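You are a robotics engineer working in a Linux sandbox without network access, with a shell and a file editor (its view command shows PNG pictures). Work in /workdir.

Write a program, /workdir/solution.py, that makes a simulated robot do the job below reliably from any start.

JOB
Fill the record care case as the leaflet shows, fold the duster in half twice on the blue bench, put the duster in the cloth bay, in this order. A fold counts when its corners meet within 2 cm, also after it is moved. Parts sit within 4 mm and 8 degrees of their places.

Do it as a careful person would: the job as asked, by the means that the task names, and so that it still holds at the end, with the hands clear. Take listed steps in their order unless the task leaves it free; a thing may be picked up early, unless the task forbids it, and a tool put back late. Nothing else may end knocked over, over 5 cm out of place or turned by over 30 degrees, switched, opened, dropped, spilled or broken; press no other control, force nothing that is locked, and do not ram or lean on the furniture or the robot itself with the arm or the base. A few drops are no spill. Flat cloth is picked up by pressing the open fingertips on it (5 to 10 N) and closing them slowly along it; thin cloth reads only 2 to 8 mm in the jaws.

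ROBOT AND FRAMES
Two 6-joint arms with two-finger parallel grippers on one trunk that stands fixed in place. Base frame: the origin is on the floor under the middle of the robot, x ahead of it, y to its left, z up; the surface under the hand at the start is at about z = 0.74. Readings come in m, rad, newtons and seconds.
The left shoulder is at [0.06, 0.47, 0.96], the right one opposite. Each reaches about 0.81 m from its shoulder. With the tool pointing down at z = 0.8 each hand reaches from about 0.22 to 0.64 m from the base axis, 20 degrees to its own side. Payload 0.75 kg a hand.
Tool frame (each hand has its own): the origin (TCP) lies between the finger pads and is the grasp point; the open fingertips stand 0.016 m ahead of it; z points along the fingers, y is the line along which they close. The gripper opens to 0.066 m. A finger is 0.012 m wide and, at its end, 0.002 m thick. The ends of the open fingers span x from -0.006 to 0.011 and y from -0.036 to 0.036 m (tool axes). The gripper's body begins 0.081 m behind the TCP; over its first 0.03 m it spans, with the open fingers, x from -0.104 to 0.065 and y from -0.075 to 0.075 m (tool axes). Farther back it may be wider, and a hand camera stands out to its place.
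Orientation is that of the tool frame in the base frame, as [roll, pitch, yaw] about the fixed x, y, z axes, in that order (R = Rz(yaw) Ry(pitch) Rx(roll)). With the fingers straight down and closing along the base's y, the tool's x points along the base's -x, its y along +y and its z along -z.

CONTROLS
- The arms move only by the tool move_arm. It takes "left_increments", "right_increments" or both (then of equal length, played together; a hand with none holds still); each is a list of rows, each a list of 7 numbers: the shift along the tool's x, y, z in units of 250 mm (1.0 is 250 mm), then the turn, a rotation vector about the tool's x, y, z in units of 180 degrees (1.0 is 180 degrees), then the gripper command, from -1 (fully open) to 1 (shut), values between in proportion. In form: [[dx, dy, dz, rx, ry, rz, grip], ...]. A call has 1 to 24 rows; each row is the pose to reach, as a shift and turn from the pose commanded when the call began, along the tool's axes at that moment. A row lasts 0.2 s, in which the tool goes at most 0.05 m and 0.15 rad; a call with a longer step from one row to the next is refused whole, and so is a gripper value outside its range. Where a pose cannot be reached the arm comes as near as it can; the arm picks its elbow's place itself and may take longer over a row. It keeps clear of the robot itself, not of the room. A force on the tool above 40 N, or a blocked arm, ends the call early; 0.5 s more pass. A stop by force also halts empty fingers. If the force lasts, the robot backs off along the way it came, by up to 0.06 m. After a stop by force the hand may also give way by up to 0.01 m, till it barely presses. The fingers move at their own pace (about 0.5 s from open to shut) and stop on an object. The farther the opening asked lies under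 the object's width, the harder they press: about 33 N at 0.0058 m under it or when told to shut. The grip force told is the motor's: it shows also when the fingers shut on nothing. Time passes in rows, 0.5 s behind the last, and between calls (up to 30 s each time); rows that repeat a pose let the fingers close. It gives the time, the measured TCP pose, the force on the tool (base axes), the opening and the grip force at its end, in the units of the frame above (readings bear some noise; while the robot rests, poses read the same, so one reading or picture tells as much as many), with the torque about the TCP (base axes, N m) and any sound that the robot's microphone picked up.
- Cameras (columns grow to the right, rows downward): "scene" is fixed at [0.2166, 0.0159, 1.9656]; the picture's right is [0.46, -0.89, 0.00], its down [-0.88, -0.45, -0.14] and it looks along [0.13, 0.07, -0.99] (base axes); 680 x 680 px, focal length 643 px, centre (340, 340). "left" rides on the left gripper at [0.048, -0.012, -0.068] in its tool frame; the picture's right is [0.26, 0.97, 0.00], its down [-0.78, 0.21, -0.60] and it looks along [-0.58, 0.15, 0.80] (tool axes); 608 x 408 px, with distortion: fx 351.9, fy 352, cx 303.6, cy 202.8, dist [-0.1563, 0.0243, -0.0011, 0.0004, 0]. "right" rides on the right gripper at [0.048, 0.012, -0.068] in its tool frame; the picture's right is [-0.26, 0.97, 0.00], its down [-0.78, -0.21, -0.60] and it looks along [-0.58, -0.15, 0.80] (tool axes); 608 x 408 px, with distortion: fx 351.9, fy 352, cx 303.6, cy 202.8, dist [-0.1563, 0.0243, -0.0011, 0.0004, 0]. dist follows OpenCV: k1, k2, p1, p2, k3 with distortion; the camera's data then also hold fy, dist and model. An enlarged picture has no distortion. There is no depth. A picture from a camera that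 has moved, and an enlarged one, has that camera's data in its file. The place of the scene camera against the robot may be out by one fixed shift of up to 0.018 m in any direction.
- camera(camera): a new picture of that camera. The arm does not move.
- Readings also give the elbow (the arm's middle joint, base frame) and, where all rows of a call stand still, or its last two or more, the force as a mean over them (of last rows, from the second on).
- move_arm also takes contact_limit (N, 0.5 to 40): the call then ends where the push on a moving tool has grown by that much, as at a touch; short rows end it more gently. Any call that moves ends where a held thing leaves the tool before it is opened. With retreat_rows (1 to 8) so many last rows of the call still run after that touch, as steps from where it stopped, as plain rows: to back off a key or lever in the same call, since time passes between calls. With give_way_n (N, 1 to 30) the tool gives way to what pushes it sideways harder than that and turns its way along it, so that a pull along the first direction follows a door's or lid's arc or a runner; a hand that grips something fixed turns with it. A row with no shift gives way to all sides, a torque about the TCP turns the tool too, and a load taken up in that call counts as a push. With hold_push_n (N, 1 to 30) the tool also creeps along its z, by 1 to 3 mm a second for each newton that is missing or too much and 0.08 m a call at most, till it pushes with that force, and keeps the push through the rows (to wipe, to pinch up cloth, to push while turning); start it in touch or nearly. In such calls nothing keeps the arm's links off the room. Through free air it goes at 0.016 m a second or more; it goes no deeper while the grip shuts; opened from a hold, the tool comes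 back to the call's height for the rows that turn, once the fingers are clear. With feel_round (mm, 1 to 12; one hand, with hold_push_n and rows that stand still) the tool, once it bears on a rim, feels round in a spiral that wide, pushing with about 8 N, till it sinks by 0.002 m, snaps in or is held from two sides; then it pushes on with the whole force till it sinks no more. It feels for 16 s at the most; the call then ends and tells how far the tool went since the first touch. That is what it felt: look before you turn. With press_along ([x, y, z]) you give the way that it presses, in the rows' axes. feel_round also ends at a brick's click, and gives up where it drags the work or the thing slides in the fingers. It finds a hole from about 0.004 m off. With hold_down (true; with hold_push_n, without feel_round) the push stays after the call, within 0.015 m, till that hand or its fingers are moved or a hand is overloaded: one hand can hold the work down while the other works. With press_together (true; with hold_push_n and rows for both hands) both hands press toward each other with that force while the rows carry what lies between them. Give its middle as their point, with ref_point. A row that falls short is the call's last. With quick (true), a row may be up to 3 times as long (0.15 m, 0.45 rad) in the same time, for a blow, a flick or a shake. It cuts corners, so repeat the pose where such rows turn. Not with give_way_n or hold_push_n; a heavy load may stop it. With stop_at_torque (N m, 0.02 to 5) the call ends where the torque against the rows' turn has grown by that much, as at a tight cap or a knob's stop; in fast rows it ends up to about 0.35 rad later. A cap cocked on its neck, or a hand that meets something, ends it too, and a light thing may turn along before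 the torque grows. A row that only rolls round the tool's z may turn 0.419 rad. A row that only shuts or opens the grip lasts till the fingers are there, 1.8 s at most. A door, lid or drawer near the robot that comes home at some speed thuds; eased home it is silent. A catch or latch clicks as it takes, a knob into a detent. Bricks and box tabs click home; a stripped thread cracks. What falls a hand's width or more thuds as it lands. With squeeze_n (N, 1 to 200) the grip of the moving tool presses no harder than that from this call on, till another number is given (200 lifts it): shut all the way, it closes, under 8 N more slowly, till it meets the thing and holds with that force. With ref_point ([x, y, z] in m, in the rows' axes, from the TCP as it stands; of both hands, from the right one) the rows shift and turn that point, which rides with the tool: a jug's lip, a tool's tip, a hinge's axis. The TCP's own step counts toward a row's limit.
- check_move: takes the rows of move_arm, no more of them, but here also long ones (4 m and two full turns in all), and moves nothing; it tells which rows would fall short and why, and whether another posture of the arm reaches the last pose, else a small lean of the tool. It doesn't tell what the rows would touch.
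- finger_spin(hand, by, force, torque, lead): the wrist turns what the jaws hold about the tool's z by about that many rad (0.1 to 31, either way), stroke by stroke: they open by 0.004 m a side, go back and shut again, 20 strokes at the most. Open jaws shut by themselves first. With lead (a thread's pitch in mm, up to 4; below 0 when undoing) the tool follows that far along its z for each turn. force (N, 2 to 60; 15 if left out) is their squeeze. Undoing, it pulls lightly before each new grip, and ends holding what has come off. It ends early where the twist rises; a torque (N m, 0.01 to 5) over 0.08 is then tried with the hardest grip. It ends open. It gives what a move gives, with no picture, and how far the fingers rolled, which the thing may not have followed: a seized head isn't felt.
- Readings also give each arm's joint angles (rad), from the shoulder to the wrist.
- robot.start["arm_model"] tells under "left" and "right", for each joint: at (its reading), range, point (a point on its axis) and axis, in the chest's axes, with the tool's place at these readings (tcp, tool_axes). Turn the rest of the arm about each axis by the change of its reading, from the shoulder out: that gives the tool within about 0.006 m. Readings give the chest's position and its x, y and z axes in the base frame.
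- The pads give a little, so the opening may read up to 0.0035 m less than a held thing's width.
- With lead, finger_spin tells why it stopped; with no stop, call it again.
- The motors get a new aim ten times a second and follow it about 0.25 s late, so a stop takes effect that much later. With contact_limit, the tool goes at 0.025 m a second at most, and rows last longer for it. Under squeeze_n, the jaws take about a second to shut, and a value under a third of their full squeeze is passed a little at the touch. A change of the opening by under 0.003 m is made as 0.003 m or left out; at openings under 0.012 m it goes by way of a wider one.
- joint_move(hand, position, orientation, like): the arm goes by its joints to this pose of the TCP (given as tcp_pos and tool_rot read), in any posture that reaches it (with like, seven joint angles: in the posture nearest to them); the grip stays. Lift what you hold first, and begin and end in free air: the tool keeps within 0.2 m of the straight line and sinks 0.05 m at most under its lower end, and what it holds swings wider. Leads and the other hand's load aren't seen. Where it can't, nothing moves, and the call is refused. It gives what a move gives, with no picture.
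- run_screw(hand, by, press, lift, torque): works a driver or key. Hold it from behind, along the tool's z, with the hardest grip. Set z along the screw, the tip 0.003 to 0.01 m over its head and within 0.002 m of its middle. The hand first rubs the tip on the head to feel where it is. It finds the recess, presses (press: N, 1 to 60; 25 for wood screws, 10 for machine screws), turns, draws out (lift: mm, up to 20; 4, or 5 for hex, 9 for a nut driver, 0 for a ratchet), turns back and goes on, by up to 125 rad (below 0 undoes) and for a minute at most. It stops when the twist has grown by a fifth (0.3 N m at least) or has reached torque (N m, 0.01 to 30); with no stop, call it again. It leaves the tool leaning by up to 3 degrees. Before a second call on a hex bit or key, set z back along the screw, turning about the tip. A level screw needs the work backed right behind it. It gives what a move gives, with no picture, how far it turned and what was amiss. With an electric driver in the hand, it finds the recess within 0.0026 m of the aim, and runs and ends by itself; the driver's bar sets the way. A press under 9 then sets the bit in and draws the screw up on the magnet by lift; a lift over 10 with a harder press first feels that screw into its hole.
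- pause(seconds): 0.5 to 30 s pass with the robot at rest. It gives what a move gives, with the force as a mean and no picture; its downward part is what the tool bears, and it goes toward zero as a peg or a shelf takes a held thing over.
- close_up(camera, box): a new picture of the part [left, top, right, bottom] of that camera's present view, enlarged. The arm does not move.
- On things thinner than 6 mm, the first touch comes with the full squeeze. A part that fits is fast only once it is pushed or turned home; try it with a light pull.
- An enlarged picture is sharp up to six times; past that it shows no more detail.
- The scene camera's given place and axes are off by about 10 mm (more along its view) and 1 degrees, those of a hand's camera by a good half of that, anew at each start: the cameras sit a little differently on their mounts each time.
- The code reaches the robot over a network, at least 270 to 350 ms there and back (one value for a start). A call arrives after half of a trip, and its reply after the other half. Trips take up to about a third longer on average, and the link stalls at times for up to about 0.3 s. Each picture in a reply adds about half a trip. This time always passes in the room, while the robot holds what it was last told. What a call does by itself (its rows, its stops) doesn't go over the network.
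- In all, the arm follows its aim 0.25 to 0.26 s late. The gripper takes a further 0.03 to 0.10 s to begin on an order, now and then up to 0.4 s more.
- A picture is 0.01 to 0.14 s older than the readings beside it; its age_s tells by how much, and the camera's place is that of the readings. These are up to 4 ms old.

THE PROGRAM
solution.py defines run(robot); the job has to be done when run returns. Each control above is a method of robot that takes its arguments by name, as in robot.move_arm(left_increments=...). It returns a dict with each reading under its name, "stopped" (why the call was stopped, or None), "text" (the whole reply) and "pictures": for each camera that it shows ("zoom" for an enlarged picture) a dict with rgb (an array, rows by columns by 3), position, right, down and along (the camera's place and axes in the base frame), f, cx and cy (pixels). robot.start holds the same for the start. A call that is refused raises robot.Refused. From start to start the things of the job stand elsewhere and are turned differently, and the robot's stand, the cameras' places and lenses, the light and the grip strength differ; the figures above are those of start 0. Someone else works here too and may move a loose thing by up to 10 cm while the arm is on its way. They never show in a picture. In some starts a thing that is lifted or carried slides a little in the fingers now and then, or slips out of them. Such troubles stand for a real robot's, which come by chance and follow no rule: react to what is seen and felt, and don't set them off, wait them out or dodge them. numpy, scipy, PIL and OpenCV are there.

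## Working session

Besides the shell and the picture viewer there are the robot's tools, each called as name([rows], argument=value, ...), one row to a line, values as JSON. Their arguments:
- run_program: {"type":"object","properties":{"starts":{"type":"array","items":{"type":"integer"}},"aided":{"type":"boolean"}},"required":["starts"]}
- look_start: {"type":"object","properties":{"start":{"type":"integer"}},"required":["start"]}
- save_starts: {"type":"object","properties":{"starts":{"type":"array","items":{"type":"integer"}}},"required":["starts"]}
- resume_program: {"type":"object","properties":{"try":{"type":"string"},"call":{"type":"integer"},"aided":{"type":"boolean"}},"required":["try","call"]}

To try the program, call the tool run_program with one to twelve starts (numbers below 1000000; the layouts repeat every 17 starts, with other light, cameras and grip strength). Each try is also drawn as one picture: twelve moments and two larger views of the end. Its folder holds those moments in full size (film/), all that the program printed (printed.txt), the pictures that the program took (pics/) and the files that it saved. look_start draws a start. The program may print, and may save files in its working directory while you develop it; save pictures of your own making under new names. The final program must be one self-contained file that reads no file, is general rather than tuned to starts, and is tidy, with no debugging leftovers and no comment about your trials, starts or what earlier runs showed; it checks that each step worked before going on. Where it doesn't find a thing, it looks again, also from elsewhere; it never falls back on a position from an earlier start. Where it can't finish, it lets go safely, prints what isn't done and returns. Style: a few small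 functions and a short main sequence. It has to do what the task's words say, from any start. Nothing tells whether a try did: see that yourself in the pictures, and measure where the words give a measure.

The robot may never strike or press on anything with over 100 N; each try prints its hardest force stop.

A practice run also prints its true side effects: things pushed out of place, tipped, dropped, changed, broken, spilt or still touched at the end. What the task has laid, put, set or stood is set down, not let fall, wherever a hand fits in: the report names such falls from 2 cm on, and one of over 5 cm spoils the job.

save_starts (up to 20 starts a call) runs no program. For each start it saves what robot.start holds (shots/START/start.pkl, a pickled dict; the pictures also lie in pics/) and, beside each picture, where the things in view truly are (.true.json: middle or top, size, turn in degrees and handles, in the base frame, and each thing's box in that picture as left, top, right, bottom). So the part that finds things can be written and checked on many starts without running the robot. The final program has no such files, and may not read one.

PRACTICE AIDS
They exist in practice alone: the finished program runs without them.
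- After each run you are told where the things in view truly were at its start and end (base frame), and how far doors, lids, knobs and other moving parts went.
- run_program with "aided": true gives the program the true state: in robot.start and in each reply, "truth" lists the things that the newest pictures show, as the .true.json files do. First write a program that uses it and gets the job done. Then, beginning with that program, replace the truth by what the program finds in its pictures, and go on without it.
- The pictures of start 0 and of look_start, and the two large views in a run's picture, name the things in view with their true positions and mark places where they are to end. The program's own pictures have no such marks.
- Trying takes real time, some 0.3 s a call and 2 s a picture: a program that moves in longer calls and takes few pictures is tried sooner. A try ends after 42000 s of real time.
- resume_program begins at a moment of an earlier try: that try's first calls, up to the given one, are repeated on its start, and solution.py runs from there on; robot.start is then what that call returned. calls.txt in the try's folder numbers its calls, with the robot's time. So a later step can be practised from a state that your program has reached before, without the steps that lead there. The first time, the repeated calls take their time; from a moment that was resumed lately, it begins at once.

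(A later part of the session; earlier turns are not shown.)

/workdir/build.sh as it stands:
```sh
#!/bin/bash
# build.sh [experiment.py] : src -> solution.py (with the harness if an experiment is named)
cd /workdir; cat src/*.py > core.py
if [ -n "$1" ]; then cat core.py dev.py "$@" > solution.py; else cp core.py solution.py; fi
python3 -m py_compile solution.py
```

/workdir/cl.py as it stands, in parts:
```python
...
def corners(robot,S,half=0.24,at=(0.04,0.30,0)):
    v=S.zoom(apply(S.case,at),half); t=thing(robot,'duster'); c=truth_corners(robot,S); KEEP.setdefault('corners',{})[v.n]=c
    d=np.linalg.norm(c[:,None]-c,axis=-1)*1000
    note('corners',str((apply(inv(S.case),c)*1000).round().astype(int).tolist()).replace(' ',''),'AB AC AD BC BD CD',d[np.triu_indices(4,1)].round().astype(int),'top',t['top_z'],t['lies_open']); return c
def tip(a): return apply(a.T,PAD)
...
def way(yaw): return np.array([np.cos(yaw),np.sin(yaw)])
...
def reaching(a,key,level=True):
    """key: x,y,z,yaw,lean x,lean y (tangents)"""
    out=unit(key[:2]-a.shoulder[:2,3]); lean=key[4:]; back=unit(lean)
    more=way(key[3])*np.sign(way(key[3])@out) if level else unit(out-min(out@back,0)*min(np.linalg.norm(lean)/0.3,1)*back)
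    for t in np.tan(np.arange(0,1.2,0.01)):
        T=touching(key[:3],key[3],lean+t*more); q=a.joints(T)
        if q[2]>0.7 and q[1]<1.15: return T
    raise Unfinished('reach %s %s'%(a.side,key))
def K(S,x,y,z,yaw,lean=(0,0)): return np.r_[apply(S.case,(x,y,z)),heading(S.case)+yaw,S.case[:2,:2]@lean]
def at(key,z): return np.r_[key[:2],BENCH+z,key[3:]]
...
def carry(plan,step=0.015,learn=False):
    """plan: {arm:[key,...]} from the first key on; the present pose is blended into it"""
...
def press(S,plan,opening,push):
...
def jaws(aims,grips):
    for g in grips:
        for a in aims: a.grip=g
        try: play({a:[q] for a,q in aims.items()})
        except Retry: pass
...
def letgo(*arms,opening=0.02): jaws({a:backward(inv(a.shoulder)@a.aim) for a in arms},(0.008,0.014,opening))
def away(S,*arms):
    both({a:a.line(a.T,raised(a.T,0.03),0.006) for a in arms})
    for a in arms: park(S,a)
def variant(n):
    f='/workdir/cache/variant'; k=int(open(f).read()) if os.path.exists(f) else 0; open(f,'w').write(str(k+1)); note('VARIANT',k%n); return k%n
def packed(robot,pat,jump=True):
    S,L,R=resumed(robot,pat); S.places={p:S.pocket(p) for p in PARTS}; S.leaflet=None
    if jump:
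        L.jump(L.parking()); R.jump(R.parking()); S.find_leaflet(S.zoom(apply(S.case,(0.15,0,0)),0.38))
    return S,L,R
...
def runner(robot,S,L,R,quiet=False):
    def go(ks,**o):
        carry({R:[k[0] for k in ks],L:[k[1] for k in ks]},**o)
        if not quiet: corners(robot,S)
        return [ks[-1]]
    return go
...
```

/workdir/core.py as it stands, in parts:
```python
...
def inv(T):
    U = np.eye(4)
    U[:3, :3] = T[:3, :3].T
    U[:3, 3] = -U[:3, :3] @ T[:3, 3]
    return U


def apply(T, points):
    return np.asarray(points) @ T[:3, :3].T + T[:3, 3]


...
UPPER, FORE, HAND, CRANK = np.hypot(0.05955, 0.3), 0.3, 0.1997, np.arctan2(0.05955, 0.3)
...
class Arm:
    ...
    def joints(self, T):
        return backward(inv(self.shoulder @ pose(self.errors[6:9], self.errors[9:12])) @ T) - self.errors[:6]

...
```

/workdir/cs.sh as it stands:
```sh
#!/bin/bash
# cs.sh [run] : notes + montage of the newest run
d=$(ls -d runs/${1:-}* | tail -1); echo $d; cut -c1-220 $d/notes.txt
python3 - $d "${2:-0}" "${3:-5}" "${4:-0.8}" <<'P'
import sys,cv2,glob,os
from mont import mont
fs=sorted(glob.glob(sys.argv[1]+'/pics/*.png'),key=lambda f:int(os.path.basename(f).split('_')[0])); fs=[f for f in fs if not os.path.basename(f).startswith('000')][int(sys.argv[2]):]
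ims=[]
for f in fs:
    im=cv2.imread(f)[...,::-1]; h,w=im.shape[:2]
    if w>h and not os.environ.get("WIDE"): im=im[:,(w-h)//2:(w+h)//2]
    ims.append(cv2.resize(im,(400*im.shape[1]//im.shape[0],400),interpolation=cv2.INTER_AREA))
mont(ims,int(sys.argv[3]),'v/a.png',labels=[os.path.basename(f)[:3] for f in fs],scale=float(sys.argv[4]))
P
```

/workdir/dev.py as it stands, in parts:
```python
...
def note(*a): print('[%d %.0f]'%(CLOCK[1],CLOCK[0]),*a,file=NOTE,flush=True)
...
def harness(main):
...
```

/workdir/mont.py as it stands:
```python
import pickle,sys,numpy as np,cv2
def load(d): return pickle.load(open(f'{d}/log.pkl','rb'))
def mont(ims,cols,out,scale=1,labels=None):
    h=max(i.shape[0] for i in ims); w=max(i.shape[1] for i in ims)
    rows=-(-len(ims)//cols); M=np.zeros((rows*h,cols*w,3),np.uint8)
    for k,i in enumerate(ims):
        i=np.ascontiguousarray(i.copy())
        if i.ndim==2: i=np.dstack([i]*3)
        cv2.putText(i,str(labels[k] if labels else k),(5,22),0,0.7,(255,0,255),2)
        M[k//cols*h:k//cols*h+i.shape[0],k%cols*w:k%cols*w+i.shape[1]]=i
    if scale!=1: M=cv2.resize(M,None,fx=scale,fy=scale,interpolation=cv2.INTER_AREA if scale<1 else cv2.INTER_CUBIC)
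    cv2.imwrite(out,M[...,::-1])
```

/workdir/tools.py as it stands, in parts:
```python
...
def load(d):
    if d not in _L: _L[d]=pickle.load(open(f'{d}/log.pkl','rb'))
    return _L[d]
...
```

resume_program(try="056_start25", call=272, aided=true)

```text
start 25: the program ran to its end; ended at 754 s after 31 calls; force stops 0; side effects: none; picture: runs/059_start25/film.png
truly, at the start (base frame, m): wash bottle middle [0.616, -0.142, 0.788], turned -70.0 degrees; stylus fluid bottle middle [0.6, -0.244, 0.771], turned -57.0 degrees; stylus brush middle [0.507, -0.371, 0.761], turned -93.0 degrees; record weight middle [0.55, -0.088, 0.762], turned -85.0 degrees; single adapter middle [0.551, -0.167, 0.754], turned -82.0 degrees; bubble level middle [0.548, -0.248, 0.753], turned -85.0 degrees; record brush middle [0.567, 0.009, 0.755], turned -91.0 degrees; spare stylus pod middle [0.62, -0.322, 0.756], turned -108.0 degrees; duster middle [0.47, 0.271, 0.742], its own corners [[0.301, 0.39, 0.741], [0.341, 0.115, 0.741], [0.637, 0.146, 0.741], [0.594, 0.438, 0.741]], 98% lying open; blue bench top [0.625, 0.1, 0.74], turned -90.0 degrees; cloth bay top [0.4, -0.071, 0.746], turned -90.0 degrees; record care case middle [0.4, -0.155, 0.755], turned -90.0 degrees
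truly, at the end (base frame, m): wash bottle middle [0.465, -0.201, 0.794], turned -99.0 degrees; stylus fluid bottle middle [0.466, -0.257, 0.777], turned -57.0 degrees; stylus brush middle [0.466, -0.309, 0.767], turned 58.0 degrees; record weight middle [0.4, -0.204, 0.768], turned -39.0 degrees; single adapter middle [0.401, -0.264, 0.76], turned -35.0 degrees; bubble level middle [0.401, -0.313, 0.759], turned 6.0 degrees; record brush middle [0.334, -0.224, 0.761], turned 90.0 degrees; spare stylus pod middle [0.335, -0.308, 0.762], turned 90.0 degrees; duster middle [0.401, -0.077, 0.75], its own corners [[0.316, -0.031, 0.751], [0.339, -0.011, 0.747], [0.338, 0.005, 0.747], [0.341, 0.007, 0.749]], 26% lying open; blue bench top [0.625, 0.1, 0.74], turned -90.0 degrees; cloth bay top [0.4, -0.071, 0.746], turned -90.0 degrees
```

```bash
cd /workdir && cat > ms.sh <<'E'
#!/bin/bash
# ms.sh skip cols scale RUN... : notes + stacked montages
s=$1; c=$2; k=$3; shift 3
for r in "$@"; do ./cs.sh $r $s $c $k | grep -v "VARIANT\|cpu\|left the tool" | sed 's/ AB AC AD BC BD CD//' | cut -c1-170; cp v/a.png v/m_$r.png; done
python3 - "$@" <<'P'
import cv2,numpy as np,sys
cv2.imwrite('v/a.png',np.vstack([cv2.imread('v/m_%s.png'%r) for r in sys.argv[1:]]))
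P
E
chmod +x ms.sh; ./ms.sh 3 5 0.65 058 059
```

```text
runs/058_start25
[4 694] corners [[65,367,4],[50,361,1],[62,367,1],[65,364,3]] [16  4  3 13 15  5] top 0.756 0.24
[17 720] pinch 0.04 12 8 shut [0.0027] lifted [0.0018]
[18 720] corners [[40,367,5],[46,363,1],[56,366,1],[55,362,4]] [ 8 17 16 10 10  5] top 0.775 0.23
[20 725] corners [[23,307,75],[-53,314,24],[23,330,1],[28,335,2]] [92 77 78 81 87  7] top 0.936 0.12
[22 731] corners [[134,66,49],[34,128,7],[93,214,4],[149,122,1]] [125 160  75 104 115 108] top 0.898 0.18
[24 736] corners [[46,56,33],[-4,129,7],[121,182,7],[135,67,39]] [ 92 149  90 136 156 120] top 0.793 0.31
[31 760] corners [[50,53,26],[-5,129,8],[124,179,9],[135,66,31]] [ 96 147  86 138 155 116] top 0.787 0.32
runs/059_start25
[4 694] corners [[65,367,4],[50,361,1],[62,367,1],[65,364,3]] [16  4  3 13 15  5] top 0.756 0.24
[17 721] pinch 0.04 12 8 shut [0.0035] lifted [0.0015]
[18 721] corners [[39,371,5],[46,363,1],[55,368,1],[56,366,3]] [11 17 18 10 11  3] top 0.777 0.23
[20 725] corners [[-50,362,4],[-45,361,1],[-37,368,1],[-35,367,3]] [ 6 15 16 11 12  3] top 0.801 0.22
[22 730] corners [[-112,224,5],[-107,246,1],[-110,258,1],[-108,260,3]] [23 34 36 12 14  3] top 0.816 0.21
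[24 734] corners [[-84,120,13],[-61,143,7],[-62,159,7],[-59,161,9]] [33 45 48 16 18  4] top 0.774 0.25
[31 754] corners [[-84,124,11],[-61,144,7],[-62,160,7],[-59,162,9]] [31 42 46 16 18  4] top 0.766 0.26
```

View /workdir/v/a.png

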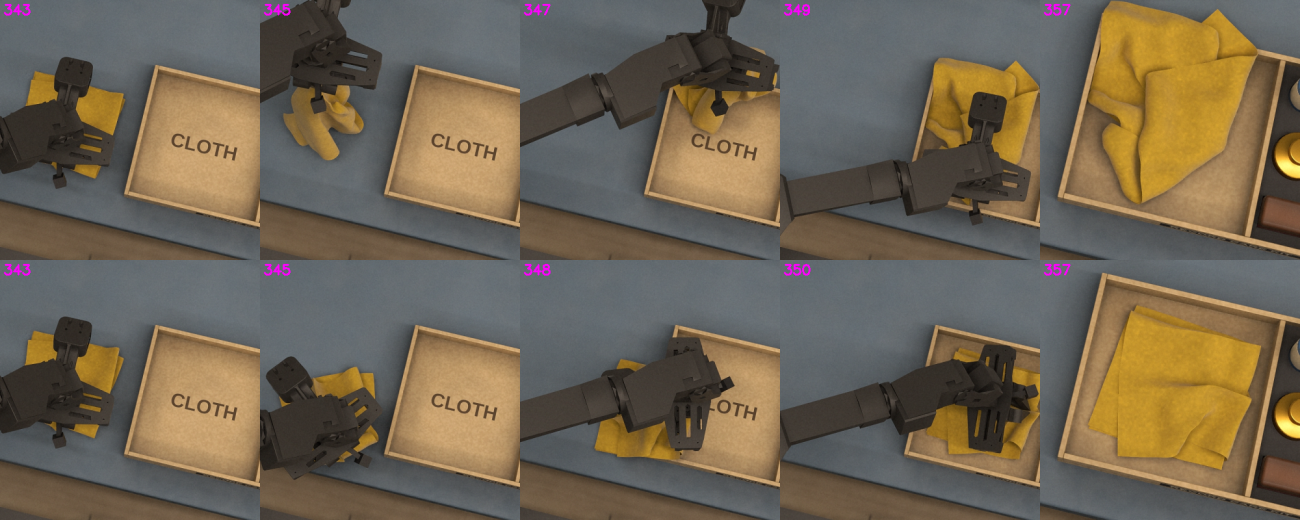

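```bash
cd /workdir
cat > e32.py <<'E'
def main(robot):
    V=variant(3); S,L,R=packed(robot,'034_start25',jump=V==2); q=np.pi/2
    look=lambda: corners(robot,S,0.2,(0,0.2,0))
    c=look()
    if V==0:
        go=runner(robot,S,L,R,True); w=np.linalg.norm((tip(L)-tip(R))[:2]); note(w)
        def line(x,z,b=0,y=0.24): return [K(S,x,y+s*w,z,q,(b,(0.45,-0.2)[s])) for s in (0,1)]
        y=0.084-w/2
        ks=go([line(-0.07,0.002,0.3),line(-0.05,0.06,0.3),line(0.0,0.14,0.3),line(0.03,0.19,0.3)],learn=True); look()
        ks=go(ks+[line(0.08,0.19,0.3,y),line(0.085,0.145,0.3,y)]); look()
        ks=go(ks+[line(0.07,0.115,0.3,y),line(0.01,0.06,0.3,y),line(-0.04,0.022,0.3,y),line(-0.066,0.009,0.3,y)]); look()
        letgo(L,R,opening=0.016); away(S,L,R)
    else:
        a=R if V==1 else L
        def go(*ks):
            carry({a:list(ks)}); look(); return ks[-1]
        if V==1:
            letgo(L); away(S,L); look()
            def key(x,y,z,yaw,al,b): return K(S,x,y,z,yaw,al*way(yaw)+b*way(yaw-q))
            k=go(key(-0.07,0.24,0.002,q,0.45,0.3),key(-0.1,0.235,0.02,q+0.2,0.45,0.2),key(-0.1,0.21,0.06,q+0.5,0.4,0.1),key(-0.08,0.16,0.065,q+0.8,0.3,0))
            k=go(k,key(-0.02,0.09,0.05,q+1.2,0.2,-0.2))
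            k=go(k,key(0.062,0.025,0.014,2*q,0.1,-0.55))
        else:
            x0,y0=apply(inv(S.case),c.mean(0))[:2]-(0.147,0.072); n=9; op=0.045; xa=x0+0.032
            ks=[K(S,xa-g/2,y0,0.001,q,(0.09,0)) for g in np.linspace(op,0.005,n)]
            Ts,aims=press(S,{L:ks[0]},op,6); q0=L.joints(Ts[L])
            for g,k in zip(np.linspace(op,0.005,n)[1:].tolist()+[0,0],ks[1:]+ks[-1:]*2):
                jaws({L:aims[L]+L.joints(reaching(L,at(k,0)))-q0},[g])
            note('shut',L.opening,apply(inv(S.case),tip(L))*1000,xa); look(); L.look()
            k=go(k,K(S,xa,y0,0.02,q),K(S,x0-0.02,y0-0.01,0.03,q+0.3),K(S,x0-0.03,y0-0.04,0.05,q+0.9)); note(L.opening)
            k=go(k,K(S,-0.07,0.2,0.07,q+1.5),K(S,-0.03,0.14,0.065,q+1.8))
            k=go(k,K(S,0,0.06,0.04,q+1.7,(0,-0.2)),K(S,0.0,0.03,0.012,2*q,(0,-0.3)))
        letgo(a); away(S,a)
    corners(robot,S,0.14,(0,0.084,0))
run=harness(main)
E
echo 0 > cache/variant; ./build.sh cl.py e32.py; sed -n '262,265p' runs/056*/calls.txt
```

```text
262 665.1 s move_arm
263 665.5 s close_up
264 667.7 s move_arm
265 669.8 s move_arm
```

resume_program(try="056_start25", call=263, aided=true)

```text
start 25: the program ran to its end; ended at 710 s after 16 calls; force stops 0; side effects: none; picture: runs/060_start25/film.png
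truly, at the start (base frame, m): wash bottle middle [0.616, -0.142, 0.788], turned -70.0 degrees; stylus fluid bottle middle [0.6, -0.244, 0.771], turned -57.0 degrees; stylus brush middle [0.507, -0.371, 0.761], turned -93.0 degrees; record weight middle [0.55, -0.088, 0.762], turned -85.0 degrees; single adapter middle [0.551, -0.167, 0.754], turned -82.0 degrees; bubble level middle [0.548, -0.248, 0.753], turned -85.0 degrees; record brush middle [0.567, 0.009, 0.755], turned -91.0 degrees; spare stylus pod middle [0.62, -0.322, 0.756], turned -108.0 degrees; duster middle [0.47, 0.271, 0.742], its own corners [[0.301, 0.39, 0.741], [0.341, 0.115, 0.741], [0.637, 0.146, 0.741], [0.594, 0.438, 0.741]], 98% lying open; blue bench top [0.625, 0.1, 0.74], turned -90.0 degrees; cloth bay top [0.4, -0.071, 0.746], turned -90.0 degrees; record care case middle [0.4, -0.155, 0.755], turned -90.0 degrees
truly, at the end (base frame, m): wash bottle middle [0.465, -0.201, 0.794], turned -99.0 degrees; stylus fluid bottle middle [0.466, -0.257, 0.777], turned -57.0 degrees; stylus brush middle [0.466, -0.309, 0.767], turned 58.0 degrees; record weight middle [0.4, -0.204, 0.768], turned -39.0 degrees; single adapter middle [0.401, -0.264, 0.76], turned -35.0 degrees; bubble level middle [0.401, -0.313, 0.759], turned 6.0 degrees; record brush middle [0.334, -0.224, 0.761], turned 90.0 degrees; spare stylus pod middle [0.335, -0.308, 0.762], turned 90.0 degrees; duster middle [0.396, -0.068, 0.75], its own corners [[0.468, 0.001, 0.752], [0.459, -0.001, 0.747], [0.465, 0.005, 0.747], [0.467, 0.001, 0.748]], 26% lying open; blue bench top [0.625, 0.1, 0.74], turned -90.0 degrees; cloth bay top [0.4, -0.071, 0.746], turned -90.0 degrees
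```

resume_program(try="056_start25", call=263, aided=true)

```text
start 25: the program ran to its end; ended at 717 s after 21 calls; force stops 0; side effects: none; picture: runs/061_start25/film.png
truly, at the start (base frame, m): wash bottle middle [0.616, -0.142, 0.788], turned -70.0 degrees; stylus fluid bottle middle [0.6, -0.244, 0.771], turned -57.0 degrees; stylus brush middle [0.507, -0.371, 0.761], turned -93.0 degrees; record weight middle [0.55, -0.088, 0.762], turned -85.0 degrees; single adapter middle [0.551, -0.167, 0.754], turned -82.0 degrees; bubble level middle [0.548, -0.248, 0.753], turned -85.0 degrees; record brush middle [0.567, 0.009, 0.755], turned -91.0 degrees; spare stylus pod middle [0.62, -0.322, 0.756], turned -108.0 degrees; duster middle [0.47, 0.271, 0.742], its own corners [[0.301, 0.39, 0.741], [0.341, 0.115, 0.741], [0.637, 0.146, 0.741], [0.594, 0.438, 0.741]], 98% lying open; blue bench top [0.625, 0.1, 0.74], turned -90.0 degrees; cloth bay top [0.4, -0.071, 0.746], turned -90.0 degrees; record care case middle [0.4, -0.155, 0.755], turned -90.0 degrees
truly, at the end (base frame, m): wash bottle middle [0.465, -0.201, 0.794], turned -99.0 degrees; stylus fluid bottle middle [0.466, -0.257, 0.777], turned -57.0 degrees; stylus brush middle [0.466, -0.309, 0.767], turned 58.0 degrees; record weight middle [0.4, -0.204, 0.768], turned -39.0 degrees; single adapter middle [0.401, -0.264, 0.76], turned -35.0 degrees; bubble level middle [0.401, -0.313, 0.759], turned 6.0 degrees; record brush middle [0.334, -0.224, 0.761], turned 90.0 degrees; spare stylus pod middle [0.335, -0.308, 0.762], turned 90.0 degrees; duster middle [0.402, -0.073, 0.75], its own corners [[0.335, 0.004, 0.75], [0.335, -0.008, 0.747], [0.337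, 0.002, 0.748], [0.336, 0.004, 0.749]], 26% lying open; blue bench top [0.625, 0.1, 0.74], turned -90.0 degrees; cloth bay top [0.4, -0.071, 0.746], turned -90.0 degrees
```

resume_program(try="056_start25", call=272, aided=true)

```text
start 25: the program ran to its end; ended at 767 s after 34 calls; force stops 2, the hardest at 48 N; side effects: none; picture: runs/062_start25/film.png
truly, at the start (base frame, m): wash bottle middle [0.616, -0.142, 0.788], turned -70.0 degrees; stylus fluid bottle middle [0.6, -0.244, 0.771], turned -57.0 degrees; stylus brush middle [0.507, -0.371, 0.761], turned -93.0 degrees; record weight middle [0.55, -0.088, 0.762], turned -85.0 degrees; single adapter middle [0.551, -0.167, 0.754], turned -82.0 degrees; bubble level middle [0.548, -0.248, 0.753], turned -85.0 degrees; record brush middle [0.567, 0.009, 0.755], turned -91.0 degrees; spare stylus pod middle [0.62, -0.322, 0.756], turned -108.0 degrees; duster middle [0.47, 0.271, 0.742], its own corners [[0.301, 0.39, 0.741], [0.341, 0.115, 0.741], [0.637, 0.146, 0.741], [0.594, 0.438, 0.741]], 98% lying open; blue bench top [0.625, 0.1, 0.74], turned -90.0 degrees; cloth bay top [0.4, -0.071, 0.746], turned -90.0 degrees; record care case middle [0.4, -0.155, 0.755], turned -90.0 degrees
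truly, at the end (base frame, m): wash bottle middle [0.465, -0.201, 0.794], turned -99.0 degrees; stylus fluid bottle middle [0.466, -0.257, 0.777], turned -57.0 degrees; stylus brush middle [0.466, -0.309, 0.767], turned 58.0 degrees; record weight middle [0.4, -0.204, 0.768], turned -39.0 degrees; single adapter middle [0.401, -0.264, 0.76], turned -35.0 degrees; bubble level middle [0.401, -0.313, 0.759], turned 6.0 degrees; record brush middle [0.334, -0.224, 0.761], turned 90.0 degrees; spare stylus pod middle [0.335, -0.308, 0.762], turned 90.0 degrees; duster middle [0.42, -0.072, 0.758], its own corners [[0.43, -0.002, 0.747], [0.46, -0.026, 0.747], [0.453, -0.006, 0.747], [0.45, -0.006, 0.747]], 15% lying open; blue bench top [0.625, 0.1, 0.74], turned -90.0 degrees; cloth bay top [0.4, -0.071, 0.746], turned -90.0 degrees
```

```bash
cd /workdir && ./cs.sh 062 4 6 0.55 >/dev/null; cp v/a.png v/c.png; ./ms.sh 1 6 0.55 060 061; grep -v "left the tool" runs/062*/notes.txt | sed 's/ AB AC AD BC BD CD//' | cut -c1-170; python3 -c "
import cv2,numpy as np
cv2.imwrite('v/a.png',np.vstack([cv2.imread('v/a.png'),cv2.imread('v/c.png')]))"
```

```text
runs/060_start25
[1 0] corners [[65,368,4],[49,361,1],[60,367,1],[65,364,2]] [18  6  4 13 16  6] top 0.762 0.24
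[1 0] 0.10680087867498733
[3 671] corners [[35,351,51],[24,348,50],[26,360,49],[32,353,49]] [11 13  4 12  9  9] top 0.947 0.07
[5 676] corners [[119,137,28],[83,153,13],[89,163,14],[94,155,13]] [42 42 34 12 11  9] top 0.901 0.07
[7 681] corners [[66,157,12],[58,155,7],[64,160,7],[65,157,8]] [10  6  4  8  7  3] top 0.769 0.24
[16 709] corners [[68,156,12],[59,154,7],[65,160,7],[67,156,8]] [10  7  4  8  8  5] top 0.762 0.26
runs/061_start25
[1 0] corners [[65,368,4],[49,361,1],[60,367,1],[65,364,2]] [18  6  4 13 16  6] top 0.762 0.24
[8 685] corners [[66,368,4],[50,361,1],[62,367,1],[66,365,3]] [18  5  3 13 17  5] top 0.763 0.24
[10 690] corners [[-69,324,4],[-77,312,1],[-72,321,1],[-68,322,3]] [15  5  2 10 14  5] top 0.814 0.22
[12 694] corners [[-107,243,1],[-108,228,1],[-107,239,1],[-106,242,1]] [15  4  1 11 14  3] top 0.8 0.23
[14 698] corners [[-66,160,10],[-66,147,7],[-64,158,8],[-65,160,9]] [13  3  1 11 13  2] top 0.772 0.25
[21 716] corners [[-65,159,10],[-65,147,7],[-63,157,8],[-64,159,9]] [12  3  1 10 12  2] top 0.771 0.26
[0 0] VARIANT 2
[4 694] corners [[65,367,4],[50,361,1],[62,367,1],[65,364,3]] [16  4  3 13 15  5] top 0.756 0.24
[10 710] REPLY move_arm stopped in row 1 (left hand): the force on the tool passed its limit at 48 N (the readings are from after the stop); the commanded pose is now the
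[11 711] REPLY move_arm stopped in row 1 (left hand): the force on the tool passed its limit at 40 N (the readings are from after the stop); the commanded pose is now the
[17 724] shut 0.0067 [-59.0866 287.591    2.0912] -0.05449999999999999
[18 724] corners [[65,363,4],[53,359,1],[63,363,1],[66,361,3]] [13  4  2 11 13  4] top 0.758 0.24
[20 728] REPLY move_arm None ['left hand out of reach, approached as far as the arm can: row 10 (row 10: joint 6 at its end (1 is at the shoulder); short by 0.006 m and 0
[20 728] carry stopped out of reach
[21 728] corners [[-17,380,4],[-27,372,1],[-19,379,1],[-15,378,3]] [13  4  3 11 14  5] top 0.787 0.23
[21 728] 0.004
[24 740] corners [[23,193,1],[42,199,0],[46,201,1],[40,204,1]] [20 24 20  5  5  7] top 0.816 0.1
[26 744] corners [[26,146,7],[57,123,7],[50,143,7],[46,143,7]] [39 24 20 21 23  4] top 0.787 0.15
[34 766] corners [[30,153,7],[60,129,7],[53,149,7],[50,149,7]] [38 23 20 21 22  3] top 0.787 0.15
[34 766] cpu 0.7028725140000001
```

View /workdir/v/a.png

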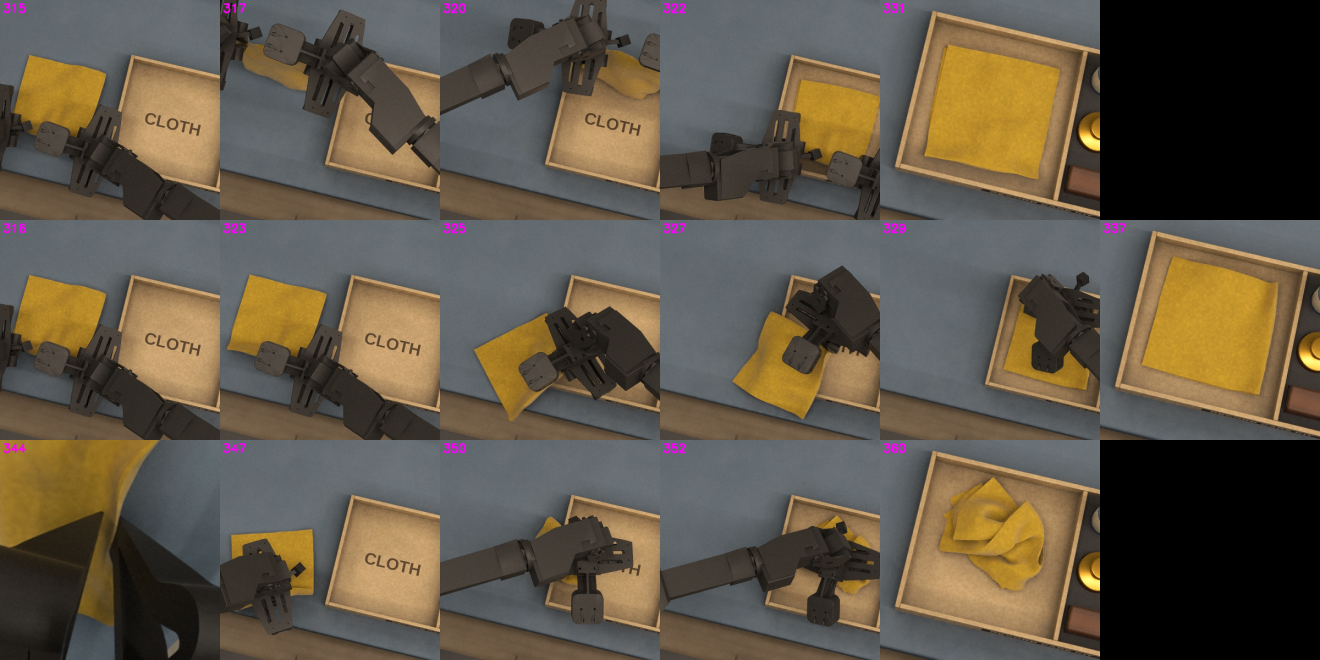

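```bash
cd /workdir
python3 - <<'P'
import pickle,numpy as np
D=pickle.load(open('runs/062_start25/log.pkl','rb'))
for l in D['log'][5:17]:
    r=l['r']; print(l['n'],l['call'],r.get('left_tcp_pos'),r.get('left_force'),r.get('left_opening'),np.round(np.degrees(r.get('left_joint angles',[0]))).astype(int),len(l['kw'].get('left_increments',[])))
P
```

```text
6 move_arm [0.3234, 0.1438, 0.7837] [-5.0, 7.9, 1.1] 0.0445 [ 52  29   0 106  -4  42 147] 6
7 move_arm [0.3223, 0.1442, 0.7589] [-6.5, 8.9, 22.7] 0.045 [ 52  32   0 106  -4  39 148] 13
8 move_arm [0.3208, 0.1437, 0.7587] [-13.2, 13.3, 24.6] 0.0415 [ 53  32   0 106  -4  39 147] 1
9 move_arm [0.3191, 0.1432, 0.7585] [-17.5, 17.8, 28.6] 0.0375 [ 53  32   0 106  -4  40 146] 1
10 move_arm [0.317, 0.143, 0.7583] [-0.6, 0.7, 3.3] 0.0297 [ 53  32   0 106  -4  41 146] 1
11 move_arm [0.3206, 0.1431, 0.7583] [0.3, 0.5, 2.7] 0.025 [ 53  33   0 105  -4  41 146] 1
12 move_arm [0.3271, 0.1414, 0.7578] [-17.3, 14.3, 28.4] 0.021 [ 52  33   0 105  -4  39 146] 1
13 move_arm [0.3345, 0.1391, 0.7578] [-10.4, 7.6, 20.4] 0.015 [ 52  33   0 104  -4  39 146] 1
14 move_arm [0.3382, 0.1386, 0.7583] [-1.9, 2.3, 4.5] 0.0107 [ 51  34   0 103  -4  39 145] 1
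15 move_arm [0.3391, 0.1382, 0.7582] [-8.3, 2.1, 19.0] 0.0065 [ 51  34   0 103  -4  40 145] 1
16 move_arm [0.34, 0.1382, 0.758] [-7.7, 3.2, 19.3] 0.0067 [ 51  34   0 103  -4  39 145] 1
17 move_arm [0.3402, 0.1382, 0.758] [-7.4, 3.3, 19.4] 0.0067 [ 51  34   0 103  -4  39 145] 1
```

```bash
cd /workdir
cat > e33.py <<'E'
def main(robot):
    V=variant(2); S,L,R=packed(robot,'034_start25'); q=np.pi/2
    look=lambda: corners(robot,S,0.2,(0,0.2,0))
    c=look(); x0,y0=apply(inv(S.case),c.mean(0))[:2]-(0.147,0.143)
    def go(*ks):
        carry({R:list(ks)}); look(); return ks[-1]
    def key(x,y,z,yaw,al,b): return K(S,x,y,z,yaw,al*way(yaw)+b*way(yaw-q))
    n=8; op=0.042; xa=x0+0.03; gs=np.linspace(op,0.004,n)
    ks=[key(xa-(g/2 if V==0 else op/2),y0+0.015,0.0,q,0.3,0.04) for g in gs]
    Ts,aims=press(S,{R:ks[0]},op,2); q0=R.joints(Ts[R]); note('z',apply(inv(S.case),tip(R))*1000,R.force)
    for g,k in zip(gs[1:].tolist()+[0,0],ks[1:]+ks[-1:]*2):
        d=R.joints(reaching(R,at(k,0)))-q0
        jaws({R:aims[R]+d+np.array([-0.003,0,0,0,0,0])*(V==0)},[g])
    note('shut',R.opening,apply(inv(S.case),tip(R))*1000,xa,R.force); look(); R.look()
    k=go(k,key(-0.075,0.24,0.008,q,0.3,0.1),key(-0.1,0.235,0.02,q+0.2,0.35,0.1),key(-0.1,0.21,0.06,q+0.5,0.4,0.1),key(-0.08,0.16,0.065,q+0.8,0.3,0)); note(R.opening)
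    k=go(k,key(-0.02,0.09,0.05,q+1.2,0.2,-0.2),key(0.062,0.025,0.014,2*q,0.1,-0.55))
    letgo(R); away(S,R)
    corners(robot,S,0.14,(0,0.084,0))
run=harness(main)
E
echo 0 > cache/variant; ./build.sh cl.py e33.py
```

```text
(no output)
```

resume_program(try="056_start25", call=272, aided=true)

```text
start 25: the program ran to its end; ended at 755 s after 29 calls; force stops 0; side effects: none; picture: runs/063_start25/film.png
truly, at the start (base frame, m): wash bottle middle [0.616, -0.142, 0.788], turned -70.0 degrees; stylus fluid bottle middle [0.6, -0.244, 0.771], turned -57.0 degrees; stylus brush middle [0.507, -0.371, 0.761], turned -93.0 degrees; record weight middle [0.55, -0.088, 0.762], turned -85.0 degrees; single adapter middle [0.551, -0.167, 0.754], turned -82.0 degrees; bubble level middle [0.548, -0.248, 0.753], turned -85.0 degrees; record brush middle [0.567, 0.009, 0.755], turned -91.0 degrees; spare stylus pod middle [0.62, -0.322, 0.756], turned -108.0 degrees; duster middle [0.47, 0.271, 0.742], its own corners [[0.301, 0.39, 0.741], [0.341, 0.115, 0.741], [0.637, 0.146, 0.741], [0.594, 0.438, 0.741]], 98% lying open; blue bench top [0.625, 0.1, 0.74], turned -90.0 degrees; cloth bay top [0.4, -0.071, 0.746], turned -90.0 degrees; record care case middle [0.4, -0.155, 0.755], turned -90.0 degrees
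truly, at the end (base frame, m): wash bottle middle [0.465, -0.201, 0.794], turned -99.0 degrees; stylus fluid bottle middle [0.466, -0.257, 0.777], turned -57.0 degrees; stylus brush middle [0.466, -0.309, 0.767], turned 58.0 degrees; record weight middle [0.4, -0.204, 0.768], turned -39.0 degrees; single adapter middle [0.401, -0.264, 0.76], turned -35.0 degrees; bubble level middle [0.401, -0.313, 0.759], turned 6.0 degrees; record brush middle [0.334, -0.224, 0.761], turned 90.0 degrees; spare stylus pod middle [0.335, -0.308, 0.762], turned 90.0 degrees; duster middle [0.402, -0.069, 0.75], its own corners [[0.338, 0.008, 0.751], [0.335, -0.001, 0.747], [0.336, 0.007, 0.748], [0.339, 0.009, 0.75]], 25% lying open; blue bench top [0.625, 0.1, 0.74], turned -90.0 degrees; cloth bay top [0.4, -0.071, 0.746], turned -90.0 degrees
```

resume_program(try="056_start25", call=272, aided=true)

```text
start 25: the program ran to its end; ended at 749 s after 29 calls; force stops 0; side effects: none; picture: runs/064_start25/film.png
truly, at the start (base frame, m): wash bottle middle [0.616, -0.142, 0.788], turned -70.0 degrees; stylus fluid bottle middle [0.6, -0.244, 0.771], turned -57.0 degrees; stylus brush middle [0.507, -0.371, 0.761], turned -93.0 degrees; record weight middle [0.55, -0.088, 0.762], turned -85.0 degrees; single adapter middle [0.551, -0.167, 0.754], turned -82.0 degrees; bubble level middle [0.548, -0.248, 0.753], turned -85.0 degrees; record brush middle [0.567, 0.009, 0.755], turned -91.0 degrees; spare stylus pod middle [0.62, -0.322, 0.756], turned -108.0 degrees; duster middle [0.47, 0.271, 0.742], its own corners [[0.301, 0.39, 0.741], [0.341, 0.115, 0.741], [0.637, 0.146, 0.741], [0.594, 0.438, 0.741]], 98% lying open; blue bench top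 [0.625, 0.1, 0.74], turned -90.0 degrees; cloth bay top [0.4, -0.071, 0.746], turned -90.0 degrees; record care case middle [0.4, -0.155, 0.755], turned -90.0 degrees
truly, at the end (base frame, m): wash bottle middle [0.465, -0.201, 0.794], turned -99.0 degrees; stylus fluid bottle middle [0.466, -0.257, 0.777], turned -57.0 degrees; stylus brush middle [0.466, -0.309, 0.767], turned 58.0 degrees; record weight middle [0.4, -0.204, 0.768], turned -39.0 degrees; single adapter middle [0.401, -0.264, 0.76], turned -35.0 degrees; bubble level middle [0.401, -0.313, 0.759], turned 6.0 degrees; record brush middle [0.334, -0.224, 0.761], turned 90.0 degrees; spare stylus pod middle [0.335, -0.308, 0.762], turned 90.0 degrees; duster middle [0.397, -0.069, 0.75], its own corners [[0.332, 0.006, 0.751], [0.328, -0.003, 0.747], [0.329, 0.005, 0.748], [0.332, 0.007, 0.75]], 26% lying open; blue bench top [0.625, 0.1, 0.74], turned -90.0 degrees; cloth bay top [0.4, -0.071, 0.746], turned -90.0 degrees
```

```bash
cd /workdir && ./ms.sh 3 5 0.6 063 064
```

```text
runs/063_start25
[4 694] corners [[65,367,4],[50,361,1],[62,367,1],[65,364,3]] [16  4  3 13 15  5] top 0.756 0.24
[7 707] z [-76.7751 236.6138   5.0028] [ -8.7 -19.   11.1]
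[16 719] shut 0.0025 [-59.1206 239.7432   5.6655] -0.056499999999999995 [-11.  -16.7   7.2]
[17 719] corners [[66,367,4],[51,361,1],[63,367,1],[66,365,3]] [16  4  2 13 16  4] top 0.762 0.24
[20 724] corners [[-81,320,4],[-89,309,1],[-84,319,1],[-80,320,3]] [14  4  1 11 14  5] top 0.818 0.22
[20 724] 0.0022
[22 730] corners [[-62,164,11],[-65,154,7],[-64,162,8],[-61,164,10]] [11  4  1  8 11  4] top 0.77 0.25
[29 754] corners [[-62,163,11],[-65,154,7],[-64,162,8],[-61,164,10]] [10  4  2  8 11  4] top 0.765 0.25
runs/064_start25
[4 694] corners [[65,367,4],[50,361,1],[62,367,1],[65,364,3]] [16  4  3 13 15  5] top 0.756 0.24
[7 707] z [-75.9536 237.9629   5.1692] [ -7.4 -16.7   8.2]
[16 719] shut 0.0025 [-75.6553 240.3665   5.6165] -0.056499999999999995 [-0.6 -2.2 11.9]
[17 719] corners [[65,361,4],[50,361,1],[62,364,1],[65,360,3]] [15  5  1 12 15  5] top 0.758 0.25
[20 724] corners [[-69,321,5],[-79,312,1],[-72,321,1],[-68,321,3]] [14  5  2 11 14  4] top 0.813 0.22
[20 724] 0.0022
[22 730] corners [[-68,162,11],[-72,151,7],[-71,159,8],[-67,162,10]] [12  5  1  8 12  5] top 0.766 0.25
[29 749] corners [[-68,161,11],[-72,152,7],[-71,160,8],[-68,162,10]] [11  4  1  8 11  4] top 0.763 0.26
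```

View /workdir/v/a.png

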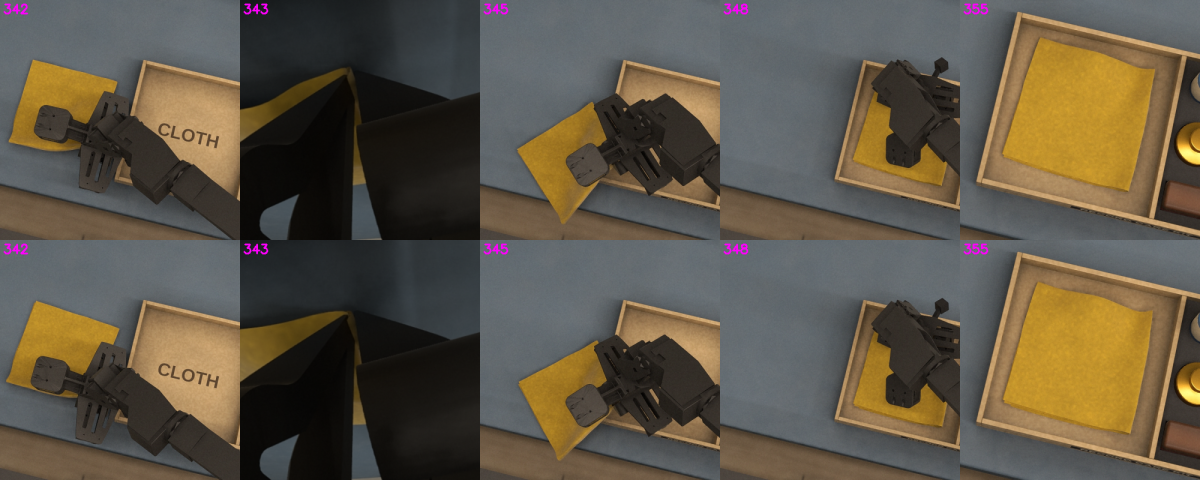

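```bash
cd /workdir
ls shots | tr '\n' ' '; python3 - <<'P'
import pickle,glob,numpy as np,cv2
from mont import mont
ims=[];lab=[]
for d in sorted(glob.glob('shots/*'),key=lambda d:int(d.split('/')[1])):
    s=pickle.load(open(d+'/start.pkl','rb')); p=s['pictures']['scene']; print(d[6:],np.round(p['position'],2).tolist(),end='; ')
for d in sorted(glob.glob('runs/018_*')):
    f=sorted(glob.glob(d+'/pics/*scene.png')); ims.append(cv2.resize(cv2.imread(f[-1])[...,::-1],(330,330),interpolation=cv2.INTER_AREA)); lab.append(d[14:])
mont(ims,4,'v/a.png',labels=lab,scale=1.0)
P
```

```text
0 1 10 11 12 13 14 15 16 2 3 34 35 36 37 38 39 4 40 41 42 43 44 45 46 47 48 49 5 50 51 52 53 6 7 8 9 0 [0.22, 0.02, 1.97]; 1 [0.16, -0.33, 1.97]; 2 [0.18, 0.27, 1.78]; 3 [0.24, 0.32, 1.83]; 4 [0.19, 0.22, 1.84]; 5 [0.22, 0.15, 1.94]; 6 [0.25, 0.28, 1.81]; 7 [0.23, -0.25, 1.84]; 8 [0.15, 0.06, 1.97]; 9 [-0.0, -0.05, 1.91]; 10 [0.17, 0.01, 2.01]; 11 [0.26, -0.27, 1.82]; 12 [0.13, 0.15, 1.82]; 13 [0.21, 0.07, 1.95]; 14 [0.04, 0.1, 2.13]; 15 [0.26, 0.23, 1.86]; 16 [0.09, 0.28, 1.79]; 34 [0.06, -0.35, 1.91]; 35 [-0.18, -0.94, 1.99]; 36 [0.1, -0.36, 1.91]; 37 [0.1, 0.16, 1.96]; 38 [0.26, 0.28, 1.84]; 39 [0.13, -0.41, 1.93]; 40 [0.22, -0.25, 1.98]; 41 [0.3, 0.15, 1.83]; 42 [0.1, 0.18, 1.93]; 43 [0.23, -0.24, 1.98]; 44 [0.21, 0.51, 2.16]; 45 [0.24, -1.13, 2.17]; 46 [0.21, 0.11, 1.85]; 47 [0.21, 0.06, 1.83]; 48 [0.08, -0.5, 2.23]; 49 [0.09, 0.17, 1.95]; 50 [0.17, 0.06, 1.84]; 51 [0.21, -0.46, 1.93]; 52 [0.1, 0.23, 2.17]; 53 [0.02, 0.17, 2.23]; 
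```

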